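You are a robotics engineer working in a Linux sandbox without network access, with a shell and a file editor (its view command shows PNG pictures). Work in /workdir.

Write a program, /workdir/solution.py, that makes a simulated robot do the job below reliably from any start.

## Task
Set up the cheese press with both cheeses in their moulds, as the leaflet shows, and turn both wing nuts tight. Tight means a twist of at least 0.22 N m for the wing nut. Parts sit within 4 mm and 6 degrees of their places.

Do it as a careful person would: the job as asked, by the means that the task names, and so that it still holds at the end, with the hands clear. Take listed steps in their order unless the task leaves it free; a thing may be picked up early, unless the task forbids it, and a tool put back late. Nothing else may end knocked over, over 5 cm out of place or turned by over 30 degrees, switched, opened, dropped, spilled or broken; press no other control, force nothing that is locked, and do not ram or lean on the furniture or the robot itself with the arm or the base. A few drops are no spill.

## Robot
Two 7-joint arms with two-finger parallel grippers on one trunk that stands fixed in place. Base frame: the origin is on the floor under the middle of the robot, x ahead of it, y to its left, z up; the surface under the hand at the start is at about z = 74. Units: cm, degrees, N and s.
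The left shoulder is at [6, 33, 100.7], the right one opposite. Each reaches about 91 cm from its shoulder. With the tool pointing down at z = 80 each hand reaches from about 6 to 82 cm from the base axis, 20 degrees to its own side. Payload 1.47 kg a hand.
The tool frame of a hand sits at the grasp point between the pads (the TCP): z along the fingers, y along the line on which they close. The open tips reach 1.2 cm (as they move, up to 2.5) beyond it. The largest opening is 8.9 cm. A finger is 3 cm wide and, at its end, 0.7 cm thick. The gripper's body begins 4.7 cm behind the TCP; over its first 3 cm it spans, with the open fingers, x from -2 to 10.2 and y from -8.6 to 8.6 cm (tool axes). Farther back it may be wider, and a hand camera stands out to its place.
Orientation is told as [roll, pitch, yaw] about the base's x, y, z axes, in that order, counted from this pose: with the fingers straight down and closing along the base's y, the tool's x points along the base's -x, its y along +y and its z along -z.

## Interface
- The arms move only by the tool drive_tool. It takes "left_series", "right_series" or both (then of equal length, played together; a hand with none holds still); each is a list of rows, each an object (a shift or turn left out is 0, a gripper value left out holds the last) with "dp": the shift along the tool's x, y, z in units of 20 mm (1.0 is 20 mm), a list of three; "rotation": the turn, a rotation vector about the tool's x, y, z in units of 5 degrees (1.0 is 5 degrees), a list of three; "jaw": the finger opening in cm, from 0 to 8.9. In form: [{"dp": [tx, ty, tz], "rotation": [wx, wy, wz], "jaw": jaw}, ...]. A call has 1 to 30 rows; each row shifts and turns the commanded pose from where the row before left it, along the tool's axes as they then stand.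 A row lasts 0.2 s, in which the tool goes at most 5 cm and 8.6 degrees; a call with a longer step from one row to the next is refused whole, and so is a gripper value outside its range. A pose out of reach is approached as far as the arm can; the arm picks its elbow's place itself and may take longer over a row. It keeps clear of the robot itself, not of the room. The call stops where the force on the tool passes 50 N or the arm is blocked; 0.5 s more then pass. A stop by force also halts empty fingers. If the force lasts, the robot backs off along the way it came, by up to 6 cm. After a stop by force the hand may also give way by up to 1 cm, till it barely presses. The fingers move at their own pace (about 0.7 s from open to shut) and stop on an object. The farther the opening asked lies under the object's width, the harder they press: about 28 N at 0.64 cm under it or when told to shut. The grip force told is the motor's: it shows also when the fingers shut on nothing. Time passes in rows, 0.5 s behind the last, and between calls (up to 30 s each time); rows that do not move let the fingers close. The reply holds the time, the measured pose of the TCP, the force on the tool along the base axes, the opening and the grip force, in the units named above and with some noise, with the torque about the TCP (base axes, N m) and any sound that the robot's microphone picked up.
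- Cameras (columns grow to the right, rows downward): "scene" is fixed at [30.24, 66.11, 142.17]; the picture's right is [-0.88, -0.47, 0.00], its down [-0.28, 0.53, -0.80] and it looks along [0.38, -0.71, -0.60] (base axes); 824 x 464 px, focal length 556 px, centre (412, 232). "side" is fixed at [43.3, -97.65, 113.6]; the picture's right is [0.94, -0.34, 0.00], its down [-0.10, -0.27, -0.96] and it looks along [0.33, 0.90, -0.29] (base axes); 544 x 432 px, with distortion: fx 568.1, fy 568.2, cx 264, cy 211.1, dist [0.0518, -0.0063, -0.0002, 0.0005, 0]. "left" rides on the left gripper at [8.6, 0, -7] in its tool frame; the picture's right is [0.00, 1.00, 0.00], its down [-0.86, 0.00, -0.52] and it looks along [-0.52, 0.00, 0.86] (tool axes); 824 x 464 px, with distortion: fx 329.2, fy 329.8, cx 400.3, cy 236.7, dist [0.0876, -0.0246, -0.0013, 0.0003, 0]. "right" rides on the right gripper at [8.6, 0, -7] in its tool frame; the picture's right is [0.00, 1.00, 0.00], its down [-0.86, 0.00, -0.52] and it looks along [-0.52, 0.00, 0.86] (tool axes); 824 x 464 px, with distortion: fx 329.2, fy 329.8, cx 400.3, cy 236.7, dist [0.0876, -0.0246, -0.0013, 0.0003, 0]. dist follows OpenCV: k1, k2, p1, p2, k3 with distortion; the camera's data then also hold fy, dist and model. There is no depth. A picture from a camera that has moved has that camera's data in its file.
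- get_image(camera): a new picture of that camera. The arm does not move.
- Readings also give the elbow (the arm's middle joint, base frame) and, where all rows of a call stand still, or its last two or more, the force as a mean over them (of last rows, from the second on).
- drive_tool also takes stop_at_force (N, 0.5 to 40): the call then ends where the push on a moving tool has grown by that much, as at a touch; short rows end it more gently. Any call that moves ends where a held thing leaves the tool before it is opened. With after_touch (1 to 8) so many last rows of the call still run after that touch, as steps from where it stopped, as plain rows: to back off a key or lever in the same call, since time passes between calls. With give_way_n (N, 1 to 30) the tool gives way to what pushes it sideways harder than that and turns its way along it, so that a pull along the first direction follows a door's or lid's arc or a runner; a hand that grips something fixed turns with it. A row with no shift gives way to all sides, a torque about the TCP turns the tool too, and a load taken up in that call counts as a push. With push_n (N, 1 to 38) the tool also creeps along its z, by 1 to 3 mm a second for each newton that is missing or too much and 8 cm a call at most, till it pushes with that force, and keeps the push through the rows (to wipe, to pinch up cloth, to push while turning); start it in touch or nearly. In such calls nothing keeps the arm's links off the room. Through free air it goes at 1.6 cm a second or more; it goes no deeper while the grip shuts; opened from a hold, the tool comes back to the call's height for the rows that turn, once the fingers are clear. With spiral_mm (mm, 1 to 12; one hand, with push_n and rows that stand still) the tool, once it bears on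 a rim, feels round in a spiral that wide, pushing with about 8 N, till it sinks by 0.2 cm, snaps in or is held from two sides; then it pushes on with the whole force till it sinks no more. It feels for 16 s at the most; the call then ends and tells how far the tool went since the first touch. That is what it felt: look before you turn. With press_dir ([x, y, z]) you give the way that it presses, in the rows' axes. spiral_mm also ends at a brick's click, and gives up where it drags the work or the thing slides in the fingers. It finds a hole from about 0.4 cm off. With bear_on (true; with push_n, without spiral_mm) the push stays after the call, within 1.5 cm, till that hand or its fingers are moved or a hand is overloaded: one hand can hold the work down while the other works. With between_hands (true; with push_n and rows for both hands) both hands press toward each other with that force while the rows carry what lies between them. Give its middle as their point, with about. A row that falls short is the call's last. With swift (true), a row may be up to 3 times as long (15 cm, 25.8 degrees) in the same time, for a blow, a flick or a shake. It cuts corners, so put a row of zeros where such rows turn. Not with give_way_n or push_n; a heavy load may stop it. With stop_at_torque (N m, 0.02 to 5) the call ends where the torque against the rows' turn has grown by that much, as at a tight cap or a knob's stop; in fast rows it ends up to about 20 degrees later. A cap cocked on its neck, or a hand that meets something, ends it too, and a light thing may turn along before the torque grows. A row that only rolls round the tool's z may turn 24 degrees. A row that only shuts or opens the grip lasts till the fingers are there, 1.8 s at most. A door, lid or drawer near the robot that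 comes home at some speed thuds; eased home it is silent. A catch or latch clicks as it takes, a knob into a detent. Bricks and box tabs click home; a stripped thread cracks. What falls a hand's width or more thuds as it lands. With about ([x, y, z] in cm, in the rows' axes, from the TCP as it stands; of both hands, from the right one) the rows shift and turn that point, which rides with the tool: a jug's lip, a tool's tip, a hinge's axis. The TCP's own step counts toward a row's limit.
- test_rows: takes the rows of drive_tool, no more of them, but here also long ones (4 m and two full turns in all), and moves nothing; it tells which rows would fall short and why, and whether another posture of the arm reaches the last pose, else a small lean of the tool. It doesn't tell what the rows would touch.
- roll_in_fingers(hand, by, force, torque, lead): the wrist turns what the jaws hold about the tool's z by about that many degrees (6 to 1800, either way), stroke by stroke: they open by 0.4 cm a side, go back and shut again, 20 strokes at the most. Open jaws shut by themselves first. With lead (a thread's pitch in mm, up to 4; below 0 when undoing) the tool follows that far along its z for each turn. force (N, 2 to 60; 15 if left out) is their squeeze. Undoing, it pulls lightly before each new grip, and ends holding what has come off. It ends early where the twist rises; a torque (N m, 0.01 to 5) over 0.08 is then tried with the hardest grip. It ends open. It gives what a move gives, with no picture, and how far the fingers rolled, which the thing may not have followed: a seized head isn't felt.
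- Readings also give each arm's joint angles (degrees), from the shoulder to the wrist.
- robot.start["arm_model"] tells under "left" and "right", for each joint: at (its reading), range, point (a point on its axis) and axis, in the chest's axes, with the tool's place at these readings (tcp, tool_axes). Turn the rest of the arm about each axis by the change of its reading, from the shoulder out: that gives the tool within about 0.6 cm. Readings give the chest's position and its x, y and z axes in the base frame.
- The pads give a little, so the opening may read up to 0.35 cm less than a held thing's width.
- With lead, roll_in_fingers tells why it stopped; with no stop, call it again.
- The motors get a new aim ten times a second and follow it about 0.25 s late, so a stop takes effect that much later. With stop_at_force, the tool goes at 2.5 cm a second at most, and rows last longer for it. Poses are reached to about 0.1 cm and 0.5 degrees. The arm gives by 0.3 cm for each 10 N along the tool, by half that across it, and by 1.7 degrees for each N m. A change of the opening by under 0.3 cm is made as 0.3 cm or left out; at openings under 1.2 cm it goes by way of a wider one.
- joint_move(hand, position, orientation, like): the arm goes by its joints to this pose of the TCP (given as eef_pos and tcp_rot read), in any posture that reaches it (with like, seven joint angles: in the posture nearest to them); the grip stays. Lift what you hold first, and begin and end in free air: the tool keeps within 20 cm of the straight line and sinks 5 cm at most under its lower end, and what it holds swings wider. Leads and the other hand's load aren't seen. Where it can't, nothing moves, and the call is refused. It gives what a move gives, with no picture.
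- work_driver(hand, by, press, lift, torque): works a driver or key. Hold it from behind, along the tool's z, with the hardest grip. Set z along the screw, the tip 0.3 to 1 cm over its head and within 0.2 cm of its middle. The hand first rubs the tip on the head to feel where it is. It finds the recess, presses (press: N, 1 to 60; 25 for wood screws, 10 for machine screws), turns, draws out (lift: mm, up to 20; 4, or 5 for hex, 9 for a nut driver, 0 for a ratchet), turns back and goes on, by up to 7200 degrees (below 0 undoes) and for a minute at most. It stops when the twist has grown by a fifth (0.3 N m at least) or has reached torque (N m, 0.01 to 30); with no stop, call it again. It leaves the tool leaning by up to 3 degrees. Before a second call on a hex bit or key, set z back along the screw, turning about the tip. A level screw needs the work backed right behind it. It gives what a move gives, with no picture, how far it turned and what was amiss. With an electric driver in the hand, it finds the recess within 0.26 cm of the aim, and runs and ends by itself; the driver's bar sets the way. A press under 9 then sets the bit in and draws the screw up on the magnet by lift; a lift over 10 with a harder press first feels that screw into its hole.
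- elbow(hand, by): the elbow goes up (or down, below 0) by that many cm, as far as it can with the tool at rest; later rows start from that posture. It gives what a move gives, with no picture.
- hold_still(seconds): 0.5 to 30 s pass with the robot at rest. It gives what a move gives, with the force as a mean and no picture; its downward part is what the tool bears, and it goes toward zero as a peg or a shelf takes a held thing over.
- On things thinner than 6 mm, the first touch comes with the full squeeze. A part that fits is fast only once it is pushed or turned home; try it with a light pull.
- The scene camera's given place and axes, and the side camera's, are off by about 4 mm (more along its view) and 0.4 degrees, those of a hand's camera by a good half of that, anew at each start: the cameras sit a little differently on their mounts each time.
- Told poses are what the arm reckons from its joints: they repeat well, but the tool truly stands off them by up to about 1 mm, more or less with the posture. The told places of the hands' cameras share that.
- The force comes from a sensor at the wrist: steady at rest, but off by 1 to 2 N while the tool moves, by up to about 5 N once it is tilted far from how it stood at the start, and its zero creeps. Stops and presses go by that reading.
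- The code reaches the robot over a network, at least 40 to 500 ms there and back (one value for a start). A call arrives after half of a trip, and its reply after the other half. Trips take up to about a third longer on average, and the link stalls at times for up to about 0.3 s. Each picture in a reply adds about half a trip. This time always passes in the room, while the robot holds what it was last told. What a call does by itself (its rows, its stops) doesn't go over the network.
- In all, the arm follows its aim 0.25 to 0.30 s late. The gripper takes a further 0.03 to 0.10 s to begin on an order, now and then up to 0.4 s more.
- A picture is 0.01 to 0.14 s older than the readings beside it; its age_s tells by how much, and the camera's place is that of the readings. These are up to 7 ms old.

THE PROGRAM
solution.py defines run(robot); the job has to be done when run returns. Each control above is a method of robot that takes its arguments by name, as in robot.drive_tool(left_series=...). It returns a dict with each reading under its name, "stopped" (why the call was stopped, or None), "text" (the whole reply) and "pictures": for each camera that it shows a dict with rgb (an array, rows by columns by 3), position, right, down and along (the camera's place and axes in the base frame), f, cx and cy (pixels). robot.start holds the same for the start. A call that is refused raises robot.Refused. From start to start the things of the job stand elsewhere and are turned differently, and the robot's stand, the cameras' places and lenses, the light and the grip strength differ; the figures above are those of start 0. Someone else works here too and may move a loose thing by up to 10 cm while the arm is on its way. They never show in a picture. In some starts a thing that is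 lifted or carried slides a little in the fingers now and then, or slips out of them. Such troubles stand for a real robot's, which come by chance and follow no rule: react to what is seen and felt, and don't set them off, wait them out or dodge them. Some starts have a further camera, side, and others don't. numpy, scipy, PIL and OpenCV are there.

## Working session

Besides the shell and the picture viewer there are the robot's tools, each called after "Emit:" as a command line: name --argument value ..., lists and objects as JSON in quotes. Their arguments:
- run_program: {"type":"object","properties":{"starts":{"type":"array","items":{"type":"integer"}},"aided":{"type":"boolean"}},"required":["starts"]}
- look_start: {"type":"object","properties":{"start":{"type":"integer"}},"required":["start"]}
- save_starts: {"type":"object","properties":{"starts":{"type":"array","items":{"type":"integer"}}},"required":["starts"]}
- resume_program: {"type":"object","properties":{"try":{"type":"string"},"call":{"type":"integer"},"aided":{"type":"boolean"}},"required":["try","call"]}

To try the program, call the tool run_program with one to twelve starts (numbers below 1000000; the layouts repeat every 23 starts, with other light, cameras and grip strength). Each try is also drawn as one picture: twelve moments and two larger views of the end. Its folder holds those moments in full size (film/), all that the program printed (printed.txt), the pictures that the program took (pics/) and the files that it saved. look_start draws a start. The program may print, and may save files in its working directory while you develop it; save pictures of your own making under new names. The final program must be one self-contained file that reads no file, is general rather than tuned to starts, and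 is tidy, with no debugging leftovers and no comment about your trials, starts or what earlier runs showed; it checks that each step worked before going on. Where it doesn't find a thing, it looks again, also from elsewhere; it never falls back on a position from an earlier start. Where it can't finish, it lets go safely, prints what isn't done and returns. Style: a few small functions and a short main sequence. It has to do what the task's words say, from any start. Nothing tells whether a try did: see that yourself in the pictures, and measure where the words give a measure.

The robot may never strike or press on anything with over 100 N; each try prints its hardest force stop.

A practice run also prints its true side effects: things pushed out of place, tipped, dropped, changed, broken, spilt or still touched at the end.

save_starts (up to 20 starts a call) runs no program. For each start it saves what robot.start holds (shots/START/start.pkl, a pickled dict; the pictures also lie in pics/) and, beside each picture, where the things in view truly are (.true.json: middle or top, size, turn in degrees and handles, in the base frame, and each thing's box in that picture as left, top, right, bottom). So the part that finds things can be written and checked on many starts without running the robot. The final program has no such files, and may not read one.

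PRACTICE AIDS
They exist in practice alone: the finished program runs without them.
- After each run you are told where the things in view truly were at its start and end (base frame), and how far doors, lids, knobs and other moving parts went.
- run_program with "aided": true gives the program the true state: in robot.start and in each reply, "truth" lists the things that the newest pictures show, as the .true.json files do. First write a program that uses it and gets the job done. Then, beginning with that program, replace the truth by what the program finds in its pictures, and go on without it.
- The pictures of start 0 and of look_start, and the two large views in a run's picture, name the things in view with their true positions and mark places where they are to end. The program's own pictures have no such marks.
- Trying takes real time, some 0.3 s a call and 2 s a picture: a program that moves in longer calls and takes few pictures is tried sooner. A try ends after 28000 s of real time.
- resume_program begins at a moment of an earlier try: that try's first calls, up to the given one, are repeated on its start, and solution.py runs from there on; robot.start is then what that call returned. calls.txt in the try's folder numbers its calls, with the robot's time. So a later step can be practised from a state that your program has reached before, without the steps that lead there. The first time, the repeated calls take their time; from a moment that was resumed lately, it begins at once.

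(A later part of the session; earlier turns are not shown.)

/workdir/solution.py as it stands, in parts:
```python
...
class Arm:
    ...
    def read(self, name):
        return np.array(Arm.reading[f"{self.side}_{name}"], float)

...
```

```bash
cd /workdir && sed -n 1000,1250p solution.py
```

```text
ANY_SIDE, ENDS, FLANKS = range(0, 360, 15), range(0, 360, 180), range(90, 360, 180)
GRIPS = {"drain board": Grip(1.2, 1.85, 2.9, FLANKS, 25), "cheese": Grip(4.9, 1.1, 2.3, ANY_SIDE, 25),
         "mould": Grip(5.8, 2.0, 3.8, ANY_SIDE, 25), "follower": Grip(2.4, 2.35, 3.7, ANY_SIDE, 20),
         "bar": Grip(3.2, 0.35, 0.9, ENDS, 30, 2), "wing nut": Grip(1.8, 0.35, 0.9, ENDS, 0)}
LEANS = (0, 5, 12, 20, 25, 30, 38)
# For a part that lies on its side: its width, and how far from its underside it is pinched
PINCHES = {"wing nut": (4.6, 2.3), "cheese": (4.9, 2.3), "mould": (5.8, 3.3), "follower": (5.0, 1.8)}


def width_of(part):
    return PINCHES[part.kind][0] if lying(part) else GRIPS[part.kind].width


def settled(pose):
    """The pose that a part comes to when it is let go on the slate: upright, unless it is tilted far."""
    tilt = angle(pose[:3, 2], Z)
    upright = turn(unit(np.cross(pose[:3, 2], Z) + 1e-9), tilt) @ pose
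    return pose if tilt > 50 else put(upright, np.r_[pose[:2, 3], SLATE])


def reaching_past(width, lean, depth):
    """The tool's pose round a point on its axis, with the lowest corner of the fingertips that deep under it."""
    beyond = (depth - 1.5 * np.sin(np.radians(abs(lean)))) / np.cos(np.radians(lean))
    return pointing(0, lean) @ shift(0, 0, beyond - tip_reach(width))


def grasp(kind, azimuth, lean):
    """The tool's pose in the frame of an upright part that it holds."""
    grip = GRIPS[kind]
    crossing = turn(Z, azimuth) @ shift(grip.along, 0, grip.middle)
    return crossing @ reaching_past(grip.width, lean, grip.middle - grip.low)


def grasping(part, azimuth, lean):
    return part.pose @ grasp(part.kind, azimuth, lean)


def approach(part, tool):
    """The pose from which a part is looked at, and the one in which it is gripped."""
    if lying(part):
        return [shift(0, 0, np.ptp(part.points[:, 2]) + 2) @ tool, tool]
    return [shift(part.pose[:3, 2] * (part.shape.height - GRIPS[part.kind].low + 1.5)) @ tool, tool]


class Hands(Bench):
    """Taking parts up and setting them down."""

    def pinch(self, part, around, lean):
        """The tool's pose just above the ground across a lying part; the camera is toward the part's top
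        unless the hand is turned around."""
        width, along = PINCHES[part.kind]
        top = part.pose[:3, 2]
        if part.tilt > 150:     # it stands on its head
            top = np.cross(part.pose[:3, 0], Z) * np.copysign(1, part.pose[2, 1])
        return (shift(*apply(part.pose, along * Z)[:2], self.ground(part) + 2.5) @ turn(Z, heading(top) + around)
                @ reaching_past(width, lean, 2.3))

    def taking_cost(self, arm, part, tool):
        """A grip that has failed again and again counts as impossible."""
        cost = self.awkwardness(arm, approach(part, tool), width_of(part) + 1.6, part)
        return cost if cost < 15 else np.inf

    def best_grasp(self, arm, part, lean):
        """The cost of taking an upright part with that lean, and the best azimuth."""
        return cheapest(GRIPS[part.kind].azimuths, lambda azimuth: arm.strain(grasping(part, azimuth, lean)),
                        lambda azimuth: self.taking_cost(arm, part, grasping(part, azimuth, lean)))

    def easiest_take(self, part, arms):
        """The cost of just picking the part up, and the best arm with a function that gives its pose for that."""
        if lying(part):
            ways = [(around / 45 + abs(lean) / 10, partial(self.pinch, around=around, lean=lean))
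                    for around in (0, 180) for lean in ((0, -20, 20, 35) if part.kind in ROUND else (0,))]
        else:
            ways = [(abs(lean - GRIPS[part.kind].lean) / 12, partial(grasping, azimuth=azimuth, lean=lean))
                    for lean in LEANS for azimuth in GRIPS[part.kind].azimuths]
        costs = {(arm, way): cost + arm.strain(way(part)) for arm in arms for cost, way in ways}
        return cheapest(costs, costs.get, lambda option: self.taking_cost(option[0], part, option[1](part)), 3)

    def look_closely(self, arm, part):
        """Finds the part from where the hand is; tells whether it is turned about as it was believed to be."""
        believed, view = part.pose, View(arm)
        if part.kind == "wing nut" or lying(part):
            found = self.examine(part, view)
        else:
            found = self.refit(part, [view], 0.9)
        if not found:
            part.pose = believed
            self.mirages.append(Part(part.kind, believed))
            raise Trouble(f"the {part.kind} is not where it was", part)
        if part.kind in ROUND:      # it has no front
            part.pose = part.pose @ turn(Z, heading(believed[:3, 0] @ part.pose[:3, :3]))
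        return max(angle(believed[:3, axis], part.pose[:3, axis]) for axis in (0, 2)) < 25

    def take(self, arm, part, tool_for):
        """Looks at the part from close by, grips it in the pose that tool_for gives, and lifts it."""
        width = width_of(part)
        self.rise(arm)
        arm.jaws(width + 1.6)
        self.travel(arm, approach(part, tool_for(part))[0])
        if not self.look_closely(arm, part) or self.taking_cost(arm, part, tool_for(part)) == np.inf:
            raise Trouble(f"the {part.kind} lies otherwise than it seemed")
        above, tool = approach(part, tool_for(part))
        arm.line(above)
        arm.glide(tool)
        if lying(part):         # the tips come forward as they shut, and should then all but graze the ground
            arm.feel(shift(0, 0, -0.9) @ tool, 2.5)
            arm.line(shift(0, 0, tip_reach(width) - tip_reach(width + 1.6) + 0.08) @ arm.pose)
        arm.jaws(0)
        if abs(arm.gap - width) > 0.4:
            arm.jaws(width + 1.6)
            arm.line(above, 1)
            raise Trouble(f"the fingers did not close on the {part.kind} as they should", part)
        arm.load, arm.grip = part, arm.gap
        arm.hold = inv(shift(0, 0, arm.pose[2, 3] - tool[2, 3]) @ tool) @ part.pose
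        arm.line(above, 1)

    def release(self, arm, part, by):
        """Opens the fingers by that much and lifts them clear of the part."""
        arm.load = None
        arm.jaws(arm.grip + by)
        lowest = apply(arm.pose, hand_points(round(arm.gap, 1)))[:, 2].min()
        arm.line(shift(0, 0, part.points[:, 2].max() + 1 - lowest) @ arm.pose, 1)

    def set_down(self, arm, taker):
        """Sets the held part on a free place of the slate where it is easily taken again. If the hand can lean far
        enough, the part tips upright when let go; else it is laid on its side."""
        part, opening = arm.load, round(arm.gap) + 1
        room = np.vstack([circle(radius, 1.7) for radius in (2, 4, 6)])
        upright = heading([-arm.hold[2, 2], arm.hold[0, 2]])
        rights = -60 < upright < 113 or part.kind not in PINCHES
        lean = np.clip(upright if rights else upright - 88 * np.sign(upright), -30, 68)

        def tool(option):
            spot, twist = option
            attitude = pointing(arm.bearing(spot) + twist, lean)
            held = apply(attitude @ arm.hold, part.shape.points)
            lowest = min(held[:, 2].min(), apply(attitude, hand_points(opening))[:, 2].min() - 0.2)
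            return put(attitude, spot - [*held[:, :2].mean(0), lowest])

        def guess(option):
            far = norm((option[0] - taker.pivots[0])[:2])
            return arm.strain(tool(option)) + ((far - 55) / 12) ** 2 + norm((option[0] - arm.pose[:3, 3])[:2]) / 30

        def extra(option):
            tools = [shift(0, 0, height) @ tool(option) for height in (1, 0)]
            cost = self.crowding(room + option[0], [part])
            cost += cost < np.inf and self.awkwardness(arm, tools, opening, part, arm.hold)
            part.pose = settled(tools[1] @ arm.hold)
            return cost + (cost < np.inf and self.easiest_take(part, [taker] if rights else self.arms)[0])

        spots = apply(self.one("slate").pose, grid(4, 36, 12, 0)) * [1, 1, 0] + SLATE * Z
        _, best = cheapest(product(spots, (-90, -60, -30, 0, 30, 60, 90)), guess, extra, 25)
        if best is None:
            raise Trouble(f"there is no room to set the {part.kind} down")
        goal = tool(best)
        self.travel(arm, shift(0, 0, 3) @ goal)
        arm.load, part.pose = None, goal @ arm.hold     # it is free to turn in the fingers as it touches down
        arm.feel(goal, 2.5)
        self.release(arm, part, 0.9)
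        part.pose = settled(part.pose)

    def inspect(self, part):
        """Takes a close look at a part."""
        def tool(option):
            return aim(part.middle, option[0].bearing(part.at) + option[1], 26, 21)

        _, best = cheapest([(arm, twist) for arm in self.arms for twist in range(-120, 121, 30)],
                           lambda option: option[0].strain(tool(option)),
                           lambda option: self.awkwardness(option[0], [tool(option)], 7, part), 3)
        if best is not None:
            self.rise(best[0])
            best[0].jaws(7)
            self.travel(best[0], tool(best))
            self.look_closely(best[0], part)

    def way_out(self, part, push):
        """The cost of repeating that push till the part can be picked up."""
        believed, on_slate, cost = part.pose, self.on_slate(part.middle), 0
        try:
            for _ in range(4):
                part.pose = shift(push) @ part.pose
                cost += 4 + self.crowding(part.points + 0.4 * Z, [part])
                if cost == np.inf or not self.on_slate(part.middle, 1.5 if on_slate else -11):
                    break
                if (taking := self.easiest_take(part, self.arms)[0]) < np.inf:
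                    return cost + taking
            return np.inf
        finally:
            part.pose = believed

    def shove(self, part):
        """Pushes a part that the fingers can't get round toward the open, with the shut fingers."""
        def stroke(option):
            _, azimuth, side, raised, offset = option
            way, across = turn(Z, azimuth)[:3, :2].T
            behind = part.middle + way * (((part.points - part.middle) @ way).min() - 1.3) + across * offset
            height = max(self.ground(part), SLATE * self.on_slate(behind, -2.5)) + raised
            start = shift(*behind[:2], height + tip_reach(0)) @ pointing(azimuth + side)
            return [shift(0, 0, part.shape.height + 2) @ start, start, shift(6 * way) @ start]

        def guess(option):
            return option[0].strain(stroke(option)[1]) + 2 * option[3] + 2 * abs(option[4])

        def extra(option):
            cost = self.awkwardness(option[0], stroke(option), 0, part)
            return cost + (cost < np.inf and outlook(option[1]))

        outlook = cache(lambda azimuth: self.way_out(part, 4 * turn(Z, azimuth)[:3, 0]))
        heights = (0.25, BED_TOP + 0.25) if part.kind in ROUND else (0.25,)
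        options = product(self.arms, range(0, 360, 15), (-90, 90), heights, (0, -0.8, 0.8, -1.5, 1.5))
        _, best = cheapest(options, guess, extra, 30)
        if best is None:
            raise Trouble(f"the {part.kind} can't be got at", part)
        arm, (above, start, end), way = best[0], stroke(best), turn(Z, best[1])[:3, 0]
        self.rise(arm)
        arm.jaws(0)
        self.travel(arm, above)
        for pose in (start, end):
            arm.glide(pose)
        arm.line(shift(5 * Z - 0.8 * way) @ end, 1)
        part.pose = shift(4 * way) @ part.pose

    def bring_to_hand(self, part, taker):
        """One step toward having the part stand upright where the taker can grip it."""
        self.inspect(part)
        _, best = self.easiest_take(part, self.arms)
        if best is None:
            self.shove(part)
        else:
            self.take(best[0], part, best[1])
            self.set_down(best[0], taker)


# ---------------------------------------------------------------- the press

RING = BED_TOP + BOARD_TOP
# For each kind's place: its height over the slate, how deep the part goes into it, and how far it is from the middle
PLACES = {"drain board": (BED_TOP, 0.5, 0), "cheese": (RING, 0.6, RING_X), "mould": (RING, 3.6, RING_X),
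          "follower": (RING + 3.6, 2.0, RING_X), "bar": (RING + 8.4, ROD_TOP - RING - 8.4, 0),
          "wing nut": (ROD_TOP - 0.65, 0.65, ROD_X)}
GUIDES = {"drain board": ["bed"], "cheese": ["drain board"], "mould": ["drain board", "cheese"], "follower": ["mould"],
          "bar": ["bed"], "wing nut": ["bar", "bed"]}        # the parts that show where a place is
BAR_TOP = SLATE + PLACES["bar"][0] + 1.6
PITCH = 0.125           # of the rods' thread
TIGHT = 0.5             # the twist given to a nut, well over the 0.22 N m asked for
FORK, PLAY = 2.2, 28    # the opening that takes a nut loosely, and the angle that its wings then have either way


def place_path(kind, tool):
```

```bash
cd /workdir && sed -n 1250,1600p solution.py
```

```text
def place_path(kind, tool):
    """The poses in which a held part is compared with its place, is about to enter it and is in it."""
    depth, aside = PLACES[kind][1], tool[:3, 1] * np.sign(-tool[0, 1]) if kind == "bar" else np.cross(tool[:3, 1], Z)
    return [shift(3.7 * unit(aside) + (depth + 2) * Z) @ tool, shift(0, 0, depth + 0.6) @ tool, tool]


class Press(Hands):
    """The press as it is put together. A place is a kind and an end: 1 left, -1 right, 0 the middle."""

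    def __init__(self, robot):
        super().__init__(robot)
        self.seated = {}        # the part in each place
        self.snug = set()       # the nuts that bear on the bar
        self.troubles = set()   # what has gone wrong so far

    def loose(self, kind):
        return [part for part in self.all(kind) if part not in self.seated.values()]

    def guides(self, kind, end):
        return [self.seated[name, end] if name in ROUND else self.one(name) for name in GUIDES[kind]]

    def seat(self, kind, end):
        """Where a part is to go."""
        height, _, out = PLACES[kind]
        middles = [guide.at + guide.pose[:3, 0] * np.sign(guide.pose[1, 0]) * end * out * (guide.kind not in ROUND)
                   for guide in self.guides(kind, end)]
        return shift(*np.mean(middles, 0)[:2], SLATE + height) @ turn(Z, heading(self.one("bed").pose[:3, 0]))

    def refit_built_in(self, part, view):
        """Refits a part of the press, which stands level at its known height; gives its support."""
        believed = part.pose
        if not self.refit(part, [view], level=SLATE + PLACES.get(part.kind, [0])[0], doubt=1):
            part.pose = believed
        return part.support

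    # ---- planning

    def best_entry(self, arm, part, goal, lean):
        """The cost of putting the part at the goal with that lean, and the best azimuth."""
        kind = part.kind
        azimuths = ANY_SIDE if kind == "wing nut" else GRIPS[kind].azimuths
        start = turn(Z, -30) if kind == "wing nut" else np.eye(4)      # a nut is turned on from there

        def awkwardness(azimuth):
            hold = inv(grasp(kind, azimuth, lean))
            return self.awkwardness(arm, place_path(kind, goal @ inv(hold)), GRIPS[kind].width + 0.3, part, hold)

        return cheapest(azimuths, lambda azimuth: arm.strain(goal @ start @ grasp(kind, azimuth, lean)), awkwardness)

    def plan(self, parts, goal, arms):
        """Which arm takes which of the parts to the goal, with what lean and from which azimuths; or None."""
        def guess(option):
            arm, part, lean = option
            return ((lean - GRIPS[part.kind].lean) / 12) ** 2 + norm(part.at - arm.pivots[0]) / 10

        def ends(option):
            arm, part, lean = option
            taking, azimuths[option, 0] = self.best_grasp(arm, part, lean)
            putting, azimuths[option, 1] = self.best_entry(arm, part, goal, lean) if taking < np.inf else (0, None)
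            return taking + putting

        azimuths = {}
        _, best = cheapest(product(arms, [part for part in parts if not lying(part)], LEANS), guess, ends)
        return best and (*best, azimuths[best, 0], azimuths[best, 1])

    # ---- putting parts in

    def compare(self, arm, end):
        """Finds in one picture how the held part sits in the fingers, and where its place is."""
        part, view = arm.load, View(arm)
        slides = [shift(0, 0, -sag) @ turn(arm.pose[:3, 1], tilt) for sag in (0, 1.2) for tilt in range(-20, 21, 4)]
        if not self.refit(part, [view], 0.9, slides, part.at[2]):
            raise Trouble(f"the {part.kind} is not seen in the fingers")
        arm.hold = inv(arm.pose) @ part.pose
        guides = self.guides(part.kind, end)
        for guide in guides:
            self.refit_built_in(guide, view)
        if not seen(guides[0]):
            raise Trouble("the press is not seen where it was", self.one("bed"))
        if part.kind == "mould" and view.grooved(guides[1].at + guides[1].shape.height * Z):
            raise Trouble("the cheese is no longer in its place", guides[1])

    def lower(self, arm, home):
        """Lowers the held part till it bears, feeling round for the way in if need be; tells whether it is home."""
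        slack = min(0.5, PLACES[arm.load.kind][1] * 0.6)
        if arm.feel(shift(0, 0, -0.5) @ home) > 0.5 + slack:
            arm.play([STILL] * 3, push_n=8, spiral_mm=4, press_dir=(-arm.pose[2, :3]).tolist())
        return arm.pose[2, 3] < home[2, 3] + slack

    def insert(self, arm, end, azimuth):
        """Brings the held part to its place and into it."""
        kind = arm.load.kind

        def path():
            turned = turn(Z, azimuth - heading(np.cross(Z, inv(arm.hold)[:3, 1])))
            goal = self.seat(kind, end) @ (turned if end else turn(Z, 180 * (turned[0, 0] < 0)))
            return place_path(kind, goal @ inv(arm.hold))

        self.travel(arm, path()[0])
        for _ in range(2):
            self.compare(arm, end)
            look, entry, home = path()
            arm.line(shift(0, 0, look[2, 3] - entry[2, 3]) @ entry, 1)
            arm.glide(entry)
            if self.lower(arm, home):
                return
            arm.line(shift(0, 0, look[2, 3] - arm.pose[2, 3]) @ arm.pose, 1)
            arm.line(look, 1)
        raise Trouble(f"the {kind} does not go into its place", self.one("bed"))

    def check_seated(self, arm, part, end):
        """Looks whether a part that was let go sits in its place."""
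        view = View(arm)
        support = self.refit_built_in(part, view)
        self.refit_built_in(self.guides(part.kind, end)[0], view)
        if support < 0.35 or norm(part.at - self.seat(part.kind, end)[:3, 3]) > 0.33:
            raise Trouble(f"the {part.kind} does not sit in its place", part)

    def start_thread(self, arm):
        """Presses the held nut on its rod, gives it the first part of a turn and tries it with a light pull."""
        nut = arm.load
        arm.play([STILL] * 4, push_n=5)
        arm.line(shift(nut.at) @ turn(Z, -60) @ shift(-nut.at) @ arm.pose, stop_at_torque=0.15)
        started = arm.pose
        if arm.feel(shift(0, 0, 1) @ started, 6) < 0.4:
            raise Trouble("the wing nut has not taken the thread")
        arm.line(started, 0.3)

    def fit_part(self, kind, end):
        """Takes a part of the kind and puts it in its place at that end."""
        goal, own = self.seat(kind, end), self.arms[end < 0]
        arms, parts = self.arms, self.loose(kind)
        if kind == "wing nut":
            arms, parts = [own], [max(parts, key=lambda nut: nut.at[1] * end)]
        for _ in range(10):
            plan = self.plan(parts, goal, arms)
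            if plan:
                break
            self.bring_to_hand(min(parts, key=lambda part: norm(part.at - goal[:3, 3])), own)
        else:
            raise Trouble(f"there is no way to take the {kind} to its place")
        arm, part, lean, taking, putting = plan
        self.take(arm, part, partial(grasping, azimuth=taking, lean=lean))
        self.insert(arm, end, putting)
        if kind == "wing nut":
            self.start_thread(arm)
        self.release(arm, part, 0.7)
        part.pose = levelled(part.pose, goal[2, 3])
        if kind != "wing nut":
            self.check_seated(arm, part, end)
        self.seated[kind, end] = part

    def build(self, places):
        """Fills those of the places that are empty, in their order."""
        for place in places:
            if place not in self.seated:
                self.fit_part(*place)

    # ---- turning the nuts

    def straddle(self, arm, nut):
        """Brings the open fingers down on both sides of a nut's wings."""
        def tool():
            bearing, wings = arm.bearing(nut.at), np.r_[nut.at[:2], BAR_TOP + 1.7]
            twist = (heading(nut.pose[:3, 0]) - bearing + 60) % 180 - 60
            for lean in range(0, 16, 3):
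                pose = put(pointing(bearing, lean), wings) @ turn(Z, -twist) @ shift(0, 0, -1.5)
                if arm.posture(shift(0, 0, 3) @ pose) is not None:
                    return pose
            raise Trouble("the wing nut is out of reach")

        self.rise(arm)
        arm.jaws(5.8)
        self.travel(arm, shift(0, 0, 3) @ tool())
        believed, turns = nut.pose, [turn(Z, degrees) for degrees in range(-40, 41, 8)]
        if not self.refit(nut, [View(arm)], 0.6, turns, nut.at[2], doubt=1):
            nut.pose = believed
            raise Trouble("the wing nut is not seen on its rod", self.one("bed"))
        arm.line(shift(0, 0, 3) @ tool())
        arm.glide(tool())

    def stroke(self, arm, nut):
        """Turns a nut on by up to half a turn, with the fingers as a loose fork; tells whether it has come tight.
        On the bar a nut turns by jerks, so it counts as tight only if it holds the twist with the hand at rest."""
        def torque():
            return arm.read("ft_torque")[2] - zero

        zero, start, high = arm.read("ft_torque")[2], arm.twist(arm.pose), nut.at[2] > BAR_TOP + 0.2
        arm.jaws(FORK)
        if nut not in self.snug and arm.roll(start + 115, 22 if high else 4, stop_at_torque=0.12) and not high:
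            self.snug.add(nut)
        while torque() < TIGHT and arm.twist(arm.pose) > -110:
            stopped = arm.roll(min(arm.twist(arm.pose) + 115, 44), 1.5, stop_at_torque=max(TIGHT - torque(), 0.15))
            for _ in range(3):
                if stopped and torque() < TIGHT:
                    arm.roll(0.8, 1)
        tight = torque() >= TIGHT
        turned = (heading(nut.pose[:3, 0]) - heading(arm.pose[:3, 0]) - PLAY + 15) % 180 - 15
        turned += 180 * (start - arm.twist(arm.pose) - turned > 120)
        nut.pose = put(turn(Z, -turned) @ nut.pose, nut.at - PITCH * turned / 360 * Z)
        arm.jaws(5.8)
        return tight

    def turn_down(self, end, height):
        """Turns a nut till it is down at the height or tight; tells whether it is tight, and how far it went."""
        arm, nut = self.arms[end < 0], self.seated["wing nut", end]
        self.straddle(arm, nut)
        start, tight = nut.at[2], self.stroke(arm, nut)
        while not tight and nut.at[2] > height:
            arm.roll(-180 - PLAY, 23)
            tight = self.stroke(arm, nut)
        arm.line(shift(0, 0, 3) @ arm.pose, 1)
        if tight and nut.at[2] > BAR_TOP + 0.35:
            raise Trouble("the wing nut binds above the bar")
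        return tight, start - nut.at[2]

    def tighten(self):
        """Runs one nut down to the bar, so that the bar stays level, then tightens both in turn till neither gives."""
        self.turn_down(1, BAR_TOP + 0.09)
        for count, end in enumerate((-1, 1) * 4):
            tight, way = self.turn_down(end, BAR_TOP - 0.55)
            if not tight:
                raise Trouble("a wing nut turns on without coming tight")
            if count > 1 and way < PITCH / 30:
                return
        raise Trouble("the wing nuts do not stay tight")

    # ---- when a step has failed

    def find_again(self, part):
        """Finds a part that was lost from sight. What is built into the bed has moved with the bed."""
        bed = self.one("bed")
        if part is bed:
            before = bed.pose
            self.search(bed)
            bed.pose = bed.pose @ turn(Z, 180 * (bed.pose[:3, 0] @ before[:3, 0] < 0))
            for built_in in self.seated.values():
                built_in.pose = bed.pose @ inv(before) @ built_in.pose
            return
        self.seated = {place: other for place, other in self.seated.items() if other is not part}
        height, _, out = PLACES[part.kind]
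        if norm(abs(apply(inv(bed.pose), part.at)[:2]) - [out, 0]) < 0.7:       # it has likely dropped into its place
            part.pose = put(part.pose, np.r_[part.at[:2], SLATE + height])
        self.search(part)

    def recover(self, trouble):
        """Gets back to empty hands and known places. What has gone wrong twice is next tried from elsewhere."""
        again = str(trouble) in self.troubles
        self.troubles.add(str(trouble))
        for arm in self.arms:
            if again:
                arm.shunned.append(arm.pose)
            if arm.load:
                self.set_down(arm, arm)
            elif arm.gap < 0.2:     # the fingers may have shut on a thin edge
                arm.jaws(1.5)
        if trouble.lost:
            self.find_again(trouble.lost)
        if isinstance(trouble, Bump):
            views = self.overview(0)
            for part in [part for kind in ("bed", *PLACES) for part in self.loose(kind)]:
                if not self.refit(part, facing(views, part), doubt=0.2):
                    self.find_again(part)


# ---------------------------------------------------------------- the job

ORDER = [("drain board", 0), ("cheese", -1), ("cheese", 1), ("mould", -1), ("mould", 1), ("follower", 1),
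         ("follower", -1), ("bar", 0), ("wing nut", -1), ("wing nut", 1)]


def persist(step, recover, attempts=20):
    """Does a step, putting things right after each failure; gives the last trouble if it can't be done."""
    trouble = None
    for _ in range(attempts):
        try:
            if trouble and recover:
                recover(trouble)
            return step()
        except Trouble as failure:
            trouble = failure
    return trouble


def clear_hand(press, arm):
    if arm.load:
        press.set_down(arm, arm)
    press.park(arm)


def run(robot):
    press = Press(robot)
    steps = [("finding the parts", press.survey, None)]
    for count, (kind, end) in enumerate(ORDER, 1):
        steps.append((f"the {['', 'left ', 'right '][end]}{kind}", partial(press.build, ORDER[:count]), press.recover))
    steps.append(("tightening the wing nuts", press.tighten, press.recover))
    for index, (_, step, recover) in enumerate(steps):
        if trouble := persist(step, recover):
            print(f"Stopped because {trouble}. Not done: {', '.join(name for name, *_ in steps[index:])}.")
            break
    for arm in press.arms:
        if trouble := persist(partial(clear_hand, press, arm), None, 3):
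            print(f"The {arm.side} hand is not clear because {trouble}.")
```

```bash
cd /workdir && rm -rf tmp/bak/src_037 && cp -r src tmp/bak/src_037 && cp solution.py tmp/bak/solution_037.py && python3 -m pyflakes solution.py; python3 -c "import ast;ast.parse(open('solution.py').read())" && md5sum solution.py
```

```text
e051c346cf30dce187f00c2befdb4d76  solution.py
python3.13: No module named pyflakes
```

Emit:
run_program --starts '[2000,2001,2002,2003,2004,2005,2006,2007,2008,2009]' --aided false

```text
start 2000: the program ran to its end; ended at 1229 s after 473 calls; force stops 0; side effects: none; picture: runs/037_start2000/film.png
truly, at the start (base frame, cm): press bed middle [64.0, -4.5, 82.4], turned -90.0 degrees; drain board middle [47.6, -9.6, 76.8], turned -1.0 degrees; cheese mould middle [69.5, 16.5, 77.7], turned -90.0 degrees; small round cheese middle [57.9, 13.9, 76.7], turned 61.0 degrees; follower middle [69.5, -24.5, 77.3], turned -90.0 degrees; cheese mould middle [67.9, 29.8, 77.7], turned 72.0 degrees; small round cheese middle [57.8, 31.3, 76.7], turned -45.0 degrees; follower middle [58.9, -24.1, 77.3], turned -87.0 degrees; press bar middle [63.7, -42.7, 75.7], turned 108.0 degrees; wing nut middle [48.3, 10.0, 75.8], turned 92.0 degrees; wing nut middle [41.0, -19.9, 74.9], turned 67.0 degrees; cheese press parts board middle [60.5, -4.5, 74.4], turned -90.0 degrees; sponge middle [53.5, -70.5, 89.6]
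truly, at the end (base frame, cm): press bed middle [64.0, -4.5, 82.4], turned -90.0 degrees; drain board middle [64.1, -4.5, 79.5], turned -90.0 degrees; cheese mould middle [64.1, 0.3, 81.4], turned -18.0 degrees; small round cheese middle [64.2, 0.3, 80.4], turned 120.0 degrees; follower middle [64.2, -9.3, 84.6], turned -104.0 degrees; cheese mould middle [64.1, -9.3, 81.4], turned 14.0 degrees; small round cheese middle [64.2, -9.2, 80.4], turned -17.0 degrees; follower middle [64.2, 0.4, 84.6], turned -57.0 degrees; press bar middle [64.1, -4.5, 87.8], turned -90.0 degrees; wing nut middle [64.0, 7.1, 89.8], turned -53.0 degrees; wing nut middle [64.0, -16.1, 89.8], turned 98.0 degrees; sponge middle [53.5, -70.5, 89.6]; coffee bean beaker middle [39.0, -80.0, 92.0], turned 90.0 degrees

start 2001: the program ran to its end; ended at 1250 s after 548 calls; force stops 0; side effects: none; picture: runs/037_start2001/film.png
truly, at the start (base frame, cm): press bed middle [67.9, -11.1, 82.4], turned 87.0 degrees; drain board middle [50.1, -3.7, 76.8], turned -9.0 degrees; cheese mould middle [73.0, 11.3, 77.7], turned 93.0 degrees; small round cheese middle [64.0, 11.5, 76.7], turned -90.0 degrees; follower middle [74.5, -29.5, 77.3], turned -90.0 degrees; cheese mould middle [81.7, 26.1, 77.7], turned -3.0 degrees; small round cheese middle [63.1, 28.0, 76.7], turned -120.0 degrees; follower middle [63.8, -30.8, 77.3], turned -68.0 degrees; press bar middle [77.5, -41.0, 75.7], turned -17.0 degrees; wing nut middle [46.5, 6.9, 74.9], turned -31.0 degrees; wing nut middle [53.2, -24.6, 75.8], turned 83.0 degrees; coffee bean beaker middle [44.0, -85.0, 92.0], turned 90.0 degrees; sponge middle [58.5, -75.5, 89.6]
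truly, at the end (base frame, cm): press bed middle [67.9, -11.1, 82.4], turned 87.0 degrees; drain board middle [67.9, -11.1, 79.5], turned -93.0 degrees; cheese mould middle [67.7, -16.0, 81.4], turned 30.0 degrees; small round cheese middle [68.1, -6.4, 80.4], turned -35.0 degrees; follower middle [67.7, -16.1, 84.6], turned -172.0 degrees; cheese mould middle [68.2, -6.4, 81.4], turned 7.0 degrees; small round cheese middle [67.7, -16.0, 80.4], turned -90.0 degrees; follower middle [68.2, -6.3, 84.6], turned -41.0 degrees; press bar middle [67.8, -11.1, 87.8], turned 87.0 degrees; wing nut middle [68.5, 0.5, 89.8], turned 61.0 degrees; wing nut middle [67.3, -22.6, 89.8], turned 5.0 degrees; sponge middle [58.5, -75.5, 89.6]

start 2002: the program ran to its end; ended at 1265 s after 548 calls; force stops 0; side effects: none; picture: runs/037_start2002/film.png
truly, at the start (base frame, cm): press bed middle [64.0, 0.5, 82.4], turned -90.0 degrees; drain board middle [44.7, -0.9, 76.8], turned 111.0 degrees; cheese mould middle [67.7, 22.2, 77.7], turned 50.0 degrees; small round cheese middle [59.0, 21.5, 76.7], turned -90.0 degrees; follower middle [72.5, -18.5, 77.3], turned 73.0 degrees; cheese mould middle [71.6, 36.5, 77.7], turned 169.0 degrees; small round cheese middle [59.0, 38.2, 76.7], turned -76.0 degrees; follower middle [60.0, -19.5, 77.3], turned -90.0 degrees; press bar middle [66.0, -34.9, 75.7], turned 154.0 degrees; wing nut middle [51.0, 33.5, 75.8], turned -142.0 degrees; wing nut middle [42.3, -16.1, 75.0], turned -72.0 degrees; cheese press parts board middle [60.5, 0.5, 74.4], turned -90.0 degrees
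truly, at the end (base frame, cm): press bed middle [64.0, 0.5, 82.4], turned -90.0 degrees; drain board middle [64.1, 0.5, 79.5], turned 90.0 degrees; cheese mould middle [64.2, -4.4, 81.4], turned 3.0 degrees; small round cheese middle [64.2, 5.3, 80.4], turned -41.0 degrees; follower middle [64.2, -4.3, 84.6], turned 57.0 degrees; cheese mould middle [64.1, 5.2, 81.4], turned -131.0 degrees; small round cheese middle [64.2, -4.3, 80.4], turned -176.0 degrees; follower middle [64.2, 5.2, 84.6], turned -75.0 degrees; press bar middle [64.1, 0.5, 87.8], turned -90.0 degrees; wing nut middle [64.0, 12.1, 89.8], turned 126.0 degrees; wing nut middle [64.0, -11.1, 89.8], turned 93.0 degrees; coffee bean beaker middle [39.0, -75.0, 92.0], turned 90.0 degrees

start 2003: the program ran to its end; ended at 1296 s after 524 calls; force stops 0; side effects: none; picture: runs/037_start2003/film.png
truly, at the start (base frame, cm): press bed middle [68.2, -3.8, 82.4], turned -90.0 degrees; drain board middle [49.5, -6.8, 76.8], turned -78.0 degrees; cheese mould middle [73.7, 17.2, 77.7], turned -90.0 degrees; small round cheese middle [63.2, 17.2, 76.7], turned -90.0 degrees; follower middle [77.0, -21.7, 77.3], turned 97.0 degrees; cheese mould middle [72.7, 33.5, 77.7], turned -141.0 degrees; small round cheese middle [75.7, 24.6, 76.7], turned 94.0 degrees; follower middle [64.1, -23.8, 77.3], turned -90.0 degrees; press bar middle [75.6, -34.9, 75.7], turned -154.0 degrees; wing nut middle [55.6, 12.3, 75.8], turned 72.0 degrees; wing nut middle [54.0, -20.0, 75.8], turned 77.0 degrees; cheese press parts board middle [64.7, -3.8, 74.4], turned -90.0 degrees
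truly, at the end (base frame, cm): press bed middle [68.2, -3.8, 82.4], turned -90.0 degrees; drain board middle [68.2, -3.7, 79.5], turned -90.0 degrees; cheese mould middle [68.3, 1.1, 81.4], turned -30.0 degrees; small round cheese middle [68.3, -8.5, 80.4], turned -43.0 degrees; follower middle [68.4, -8.4, 84.6], turned 74.0 degrees; cheese mould middle [68.3, -8.5, 81.4], turned 151.0 degrees; small round cheese middle [68.4, 1.1, 80.4], turned 153.0 degrees; follower middle [68.2, 1.0, 84.6], turned -73.0 degrees; press bar middle [68.2, -3.8, 87.8], turned -91.0 degrees; wing nut middle [68.2, 7.8, 89.8], turned -50.0 degrees; wing nut middle [68.2, -15.4, 89.8], turned -94.0 degrees; sponge middle [58.5, -70.5, 89.6]; coffee bean beaker middle [44.0, -80.0, 92.0], turned 90.0 degrees

start 2004: the program ran to its end; ended at 1203 s after 535 calls; force stops 0; side effects: none; picture: runs/037_start2004/film.png
truly, at the start (base frame, cm): press bed middle [62.2, -10.4, 82.4], turned -92.0 degrees; drain board middle [45.4, -3.7, 76.8], turned -155.0 degrees; cheese mould middle [69.8, 10.5, 77.7], turned 77.0 degrees; small round cheese middle [61.5, 8.0, 76.7], turned 90.0 degrees; follower middle [69.3, -30.4, 77.3], turned -71.0 degrees; cheese mould middle [78.2, 22.3, 77.4], turned 149.0 degrees; small round cheese middle [61.0, 19.9, 76.7], turned 76.0 degrees; follower middle [57.5, -30.3, 77.3], turned -92.0 degrees; press bar middle [63.5, -46.9, 75.7], turned -33.0 degrees; wing nut middle [52.7, 13.7, 75.8], turned -122.0 degrees; wing nut middle [49.8, -31.5, 75.8], turned 102.0 degrees; cheese press parts board middle [58.7, -10.3, 74.4], turned -92.0 degrees; sponge middle [53.5, -75.5, 89.6]
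truly, at the end (base frame, cm): press bed middle [62.1, -10.4, 82.4], turned -92.0 degrees; drain board middle [62.1, -10.5, 79.5], turned 88.0 degrees; cheese mould middle [62.0, -15.3, 81.4], turned 16.0 degrees; small round cheese middle [62.2, -5.8, 80.4], turned 145.0 degrees; follower middle [62.0, -15.3, 84.6], turned -85.0 degrees; cheese mould middle [62.2, -5.8, 81.4], turned -163.0 degrees; small round cheese middle [62.0, -15.4, 80.4], turned 57.0 degrees; follower middle [62.2, -5.7, 84.6], turned -50.0 degrees; press bar middle [62.2, -10.4, 87.8], turned 88.0 degrees; wing nut middle [62.5, 1.2, 89.8], turned 128.0 degrees; wing nut middle [61.8, -22.0, 89.8], turned -87.0 degrees; sponge middle [53.5, -75.5, 89.6]

start 2005: the program ran to its end; ended at 1033 s after 488 calls; force stops 0; side effects: none; picture: runs/037_start2005/film.png
truly, at the start (base frame, cm): press bed middle [62.7, -9.8, 82.4], turned -89.0 degrees; drain board middle [45.0, -5.5, 76.8], turned 17.0 degrees; cheese mould middle [67.2, 10.0, 77.7], turned -56.0 degrees; small round cheese middle [58.4, 10.8, 76.7], turned -73.0 degrees; follower middle [70.1, -29.8, 77.3], turned -35.0 degrees; cheese mould middle [75.1, 21.4, 77.7], turned -95.0 degrees; small round cheese middle [66.8, 28.2, 76.7], turned 14.0 degrees; follower middle [59.1, -29.9, 77.3], turned -89.0 degrees; press bar middle [59.0, -49.0, 75.7], turned 134.0 degrees; wing nut middle [46.4, 17.4, 75.8], turned -147.0 degrees; wing nut middle [40.7, -33.2, 74.9], turned -148.0 degrees; cheese press parts board middle [59.2, -9.8, 74.4], turned -89.0 degrees
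truly, at the end (base frame, cm): press bed middle [62.7, -9.8, 82.4], turned -89.0 degrees; drain board middle [62.8, -9.7, 79.5], turned -89.0 degrees; cheese mould middle [62.9, -14.5, 81.4], turned -90.0 degrees; small round cheese middle [63.0, -14.6, 80.4], turned -21.0 degrees; follower middle [62.8, -14.5, 84.6], turned -47.0 degrees; cheese mould middle [62.8, -4.9, 81.4], turned -36.0 degrees; small round cheese middle [62.7, -4.9, 80.4], turned -1.0 degrees; follower middle [62.8, -4.9, 84.6], turned -73.0 degrees; press bar middle [62.8, -9.8, 87.8], turned -89.0 degrees; wing nut middle [62.5, 1.8, 89.8], turned 112.0 degrees; wing nut middle [63.0, -21.4, 89.8], turned -80.0 degrees; sponge middle [53.5, -75.5, 89.6]

start 2006: the program ran to its end; ended at 1133 s after 492 calls; force stops 0; side effects: none; picture: runs/037_start2006/film.png
truly, at the start (base frame, cm): press bed middle [69.0, 0.5, 82.4], turned -90.0 degrees; drain board middle [48.1, 19.3, 76.8], turned 9.0 degrees; cheese mould middle [72.9, 20.5, 77.7], turned 52.0 degrees; small round cheese middle [63.6, 19.8, 76.7], turned -19.0 degrees; follower middle [75.1, -18.1, 77.3], turned 46.0 degrees; cheese mould middle [80.8, 29.6, 77.7], turned -19.0 degrees; small round cheese middle [64.0, 31.0, 76.7], turned -90.0 degrees; follower middle [65.0, -19.5, 77.3], turned -90.0 degrees; press bar middle [69.9, -38.2, 75.7], turned -81.0 degrees; wing nut middle [58.6, 38.3, 75.8], turned 18.0 degrees; wing nut middle [55.3, -23.1, 75.8], turned -45.0 degrees; coffee bean beaker middle [44.0, -75.0, 92.0], turned 90.0 degrees; sponge middle [58.5, -65.5, 89.6]
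truly, at the end (base frame, cm): press bed middle [69.0, 0.5, 82.4], turned -90.0 degrees; drain board middle [69.0, 0.6, 79.5], turned 90.0 degrees; cheese mould middle [69.1, -4.3, 81.4], turned 4.0 degrees; small round cheese middle [69.1, 5.4, 80.4], turned 32.0 degrees; follower middle [69.2, -4.2, 84.6], turned 17.0 degrees; cheese mould middle [69.1, 5.5, 81.4], turned 39.0 degrees; small round cheese middle [69.2, -4.2, 80.4], turned -60.0 degrees; follower middle [69.1, 5.5, 84.6], turned -74.0 degrees; press bar middle [69.0, 0.5, 87.8], turned 90.0 degrees; wing nut middle [69.0, 12.1, 89.8], turned -59.0 degrees; wing nut middle [69.0, -11.1, 89.8], turned 93.0 degrees; sponge middle [58.5, -65.5, 89.6]; coffee bean beaker middle [44.0, -75.0, 92.0], turned 90.0 degrees

start 2007: the program ran to its end; ended at 1036 s after 468 calls; force stops 0; side effects: none; picture: runs/037_start2007/film.png
truly, at the start (base frame, cm): press bed middle [69.0, 5.5, 82.4], turned -90.0 degrees; drain board middle [50.7, -2.8, 76.8], turned 167.0 degrees; cheese mould middle [74.5, 26.5, 77.7], turned -90.0 degrees; small round cheese middle [64.0, 26.5, 76.7], turned -90.0 degrees; follower middle [74.5, -14.5, 77.3], turned -90.0 degrees; cheese mould middle [83.9, 33.8, 77.4], turned -36.0 degrees; small round cheese middle [73.2, 39.3, 76.7], turned 158.0 degrees; follower middle [63.2, -15.6, 77.3], turned 126.0 degrees; press bar middle [69.5, -26.7, 75.7], turned -8.0 degrees; wing nut middle [52.1, 15.9, 75.8], turned -59.0 degrees; wing nut middle [49.1, -14.6, 75.8], turned -24.0 degrees; cheese press parts board middle [65.5, 5.5, 74.4], turned -90.0 degrees
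truly, at the end (base frame, cm): press bed middle [69.0, 5.5, 82.4], turned -90.0 degrees; drain board middle [69.1, 5.6, 79.5], turned 90.0 degrees; cheese mould middle [69.1, 0.8, 81.4], turned -155.0 degrees; small round cheese middle [69.2, 0.8, 80.4], turned -105.0 degrees; follower middle [69.1, 0.9, 84.6], turned -105.0 degrees; cheese mould middle [69.1, 10.5, 81.4], turned 30.0 degrees; small round cheese middle [69.2, 10.6, 80.4], turned 159.0 degrees; follower middle [69.2, 10.5, 84.6], turned 140.0 degrees; press bar middle [69.1, 5.5, 87.8], turned 90.0 degrees; wing nut middle [69.0, 17.1, 89.8], turned -31.0 degrees; wing nut middle [69.0, -6.1, 89.8], turned 82.0 degrees; coffee bean beaker middle [44.0, -70.0, 92.0], turned 90.0 degrees; sponge middle [58.5, -60.5, 89.6]

start 2008: the program ran to its end; ended at 1171 s after 474 calls; force stops 0; side effects: none; picture: runs/037_start2008/film.png
truly, at the start (base frame, cm): press bed middle [64.0, 0.5, 82.4], turned -90.0 degrees; drain board middle [45.3, 0.4, 76.8], turned 37.0 degrees; cheese mould middle [69.5, 21.5, 77.7], turned -90.0 degrees; small round cheese middle [59.8, 18.8, 76.7], turned 29.0 degrees; follower middle [69.5, -19.5, 77.3], turned -90.0 degrees; cheese mould middle [76.5, 34.0, 77.7], turned 71.0 degrees; small round cheese middle [61.5, 33.1, 76.7], turned -128.0 degrees; follower middle [60.0, -19.5, 77.3], turned -90.0 degrees; press bar middle [61.9, -28.3, 75.7], turned 9.0 degrees; wing nut middle [52.6, 25.5, 75.8], turned -164.0 degrees; wing nut middle [40.4, -12.9, 74.9], turned -179.0 degrees; cheese press parts board middle [60.5, 0.5, 74.4], turned -90.0 degrees
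truly, at the end (base frame, cm): press bed middle [64.0, 0.5, 82.4], turned -90.0 degrees; drain board middle [64.0, 0.5, 79.5], turned -90.0 degrees; cheese mould middle [64.1, -4.3, 81.4], turned -153.0 degrees; small round cheese middle [64.2, 5.3, 80.4], turned 89.0 degrees; follower middle [64.1, -4.4, 84.6], turned -106.0 degrees; cheese mould middle [64.2, 5.3, 81.4], turned 129.0 degrees; small round cheese middle [64.1, -4.4, 80.4], turned -156.0 degrees; follower middle [64.2, 5.3, 84.6], turned -77.0 degrees; press bar middle [64.0, 0.5, 87.8], turned 90.0 degrees; wing nut middle [64.0, 12.1, 89.8], turned 146.0 degrees; wing nut middle [64.0, -11.1, 89.8], turned 91.0 degrees; sponge middle [53.5, -65.5, 89.6]; coffee bean beaker middle [39.0, -75.0, 92.0], turned 90.0 degrees

start 2009: the program ran to its end; ended at 1111 s after 456 calls; force stops 0; side effects: none; picture: runs/037_start2009/film.png
truly, at the start (base frame, cm): press bed middle [63.1, 4.0, 82.4], turned -91.0 degrees; drain board middle [45.6, 5.3, 76.8], turned -2.0 degrees; cheese mould middle [73.0, 25.2, 77.7], turned 2.0 degrees; small round cheese middle [57.8, 23.9, 76.7], turned 89.0 degrees; follower middle [68.4, -16.1, 77.3], turned -91.0 degrees; cheese mould middle [69.2, 40.3, 77.7], turned 98.0 degrees; small round cheese middle [60.0, 40.6, 76.7], turned -144.0 degrees; follower middle [60.9, -16.5, 77.3], turned -87.0 degrees; press bar middle [59.8, -33.6, 75.7], turned 150.0 degrees; wing nut middle [53.7, 40.4, 75.8], turned -117.0 degrees; wing nut middle [54.6, -13.4, 75.8], turned -3.0 degrees; cheese press parts board middle [59.6, 4.1, 74.4], turned -91.0 degrees
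truly, at the end (base frame, cm): press bed middle [63.1, 4.0, 82.4], turned -91.0 degrees; drain board middle [63.1, 3.9, 79.5], turned 89.0 degrees; cheese mould middle [63.3, 8.8, 81.4], turned 75.0 degrees; small round cheese middle [63.1, -0.9, 80.4], turned 131.0 degrees; follower middle [63.0, -0.8, 84.6], turned -109.0 degrees; cheese mould middle [63.1, -0.9, 81.4], turned 5.0 degrees; small round cheese middle [63.3, 8.8, 80.4], turned -116.0 degrees; follower middle [63.3, 8.8, 84.6], turned -73.0 degrees; press bar middle [63.2, 4.1, 87.8], turned -91.0 degrees; wing nut middle [63.3, 15.6, 89.8], turned -45.0 degrees; wing nut middle [62.9, -7.6, 89.8], turned 119.0 degrees; sponge middle [53.5, -60.5, 89.6]; coffee bean beaker middle [39.0, -70.0, 92.0], turned 90.0 degrees
```

```bash
cd /workdir; for d in runs/037_start20*; do echo "$d printed=$(wc -c < $d/printed.txt) $(ls $d | tr '\n' ' ')"; done; echo; tail -n 25 runs/037_start2000/calls.txt | cut -c1-260
```

```text
runs/037_start2000 printed=0 calls.txt film film.png pics printed.txt solution.py 
runs/037_start2001 printed=0 calls.txt film film.png pics printed.txt solution.py 
runs/037_start2002 printed=0 calls.txt film film.png pics printed.txt solution.py 
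runs/037_start2003 printed=0 calls.txt film film.png pics printed.txt solution.py 
runs/037_start2004 printed=0 calls.txt film film.png pics printed.txt solution.py 
runs/037_start2005 printed=0 calls.txt film film.png pics printed.txt solution.py 
runs/037_start2006 printed=0 calls.txt film film.png pics printed.txt solution.py 
runs/037_start2007 printed=0 calls.txt film film.png pics printed.txt solution.py 
runs/037_start2008 printed=0 calls.txt film film.png pics printed.txt solution.py 
runs/037_start2009 printed=0 calls.txt film film.png pics printed.txt solution.py 

449 1181.8 s drive_tool
450 1182.9 s drive_tool
451 1184.1 s drive_tool
452 1185.2 s drive_tool
453 1187.4 s drive_tool
454 1188.6 s drive_tool
455 1190.3 s drive_tool
456 1191.5 s drive_tool
457 1193.8 s drive_tool
458 1195.5 s drive_tool
459 1197.5 s drive_tool
460 1198.7 s drive_tool
461 1200.2 s drive_tool
462 1203.5 s joint_move
463 1205.9 s joint_move
464 1209.0 s drive_tool
465 1209.5 s get_image
466 1211.3 s drive_tool
467 1213.9 s drive_tool
468 1215.5 s drive_tool
469 1221.4 s drive_tool
470 1222.9 s drive_tool
471 1224.8 s drive_tool
472 1226.6 s drive_tool
473 1228.9 s joint_move
```

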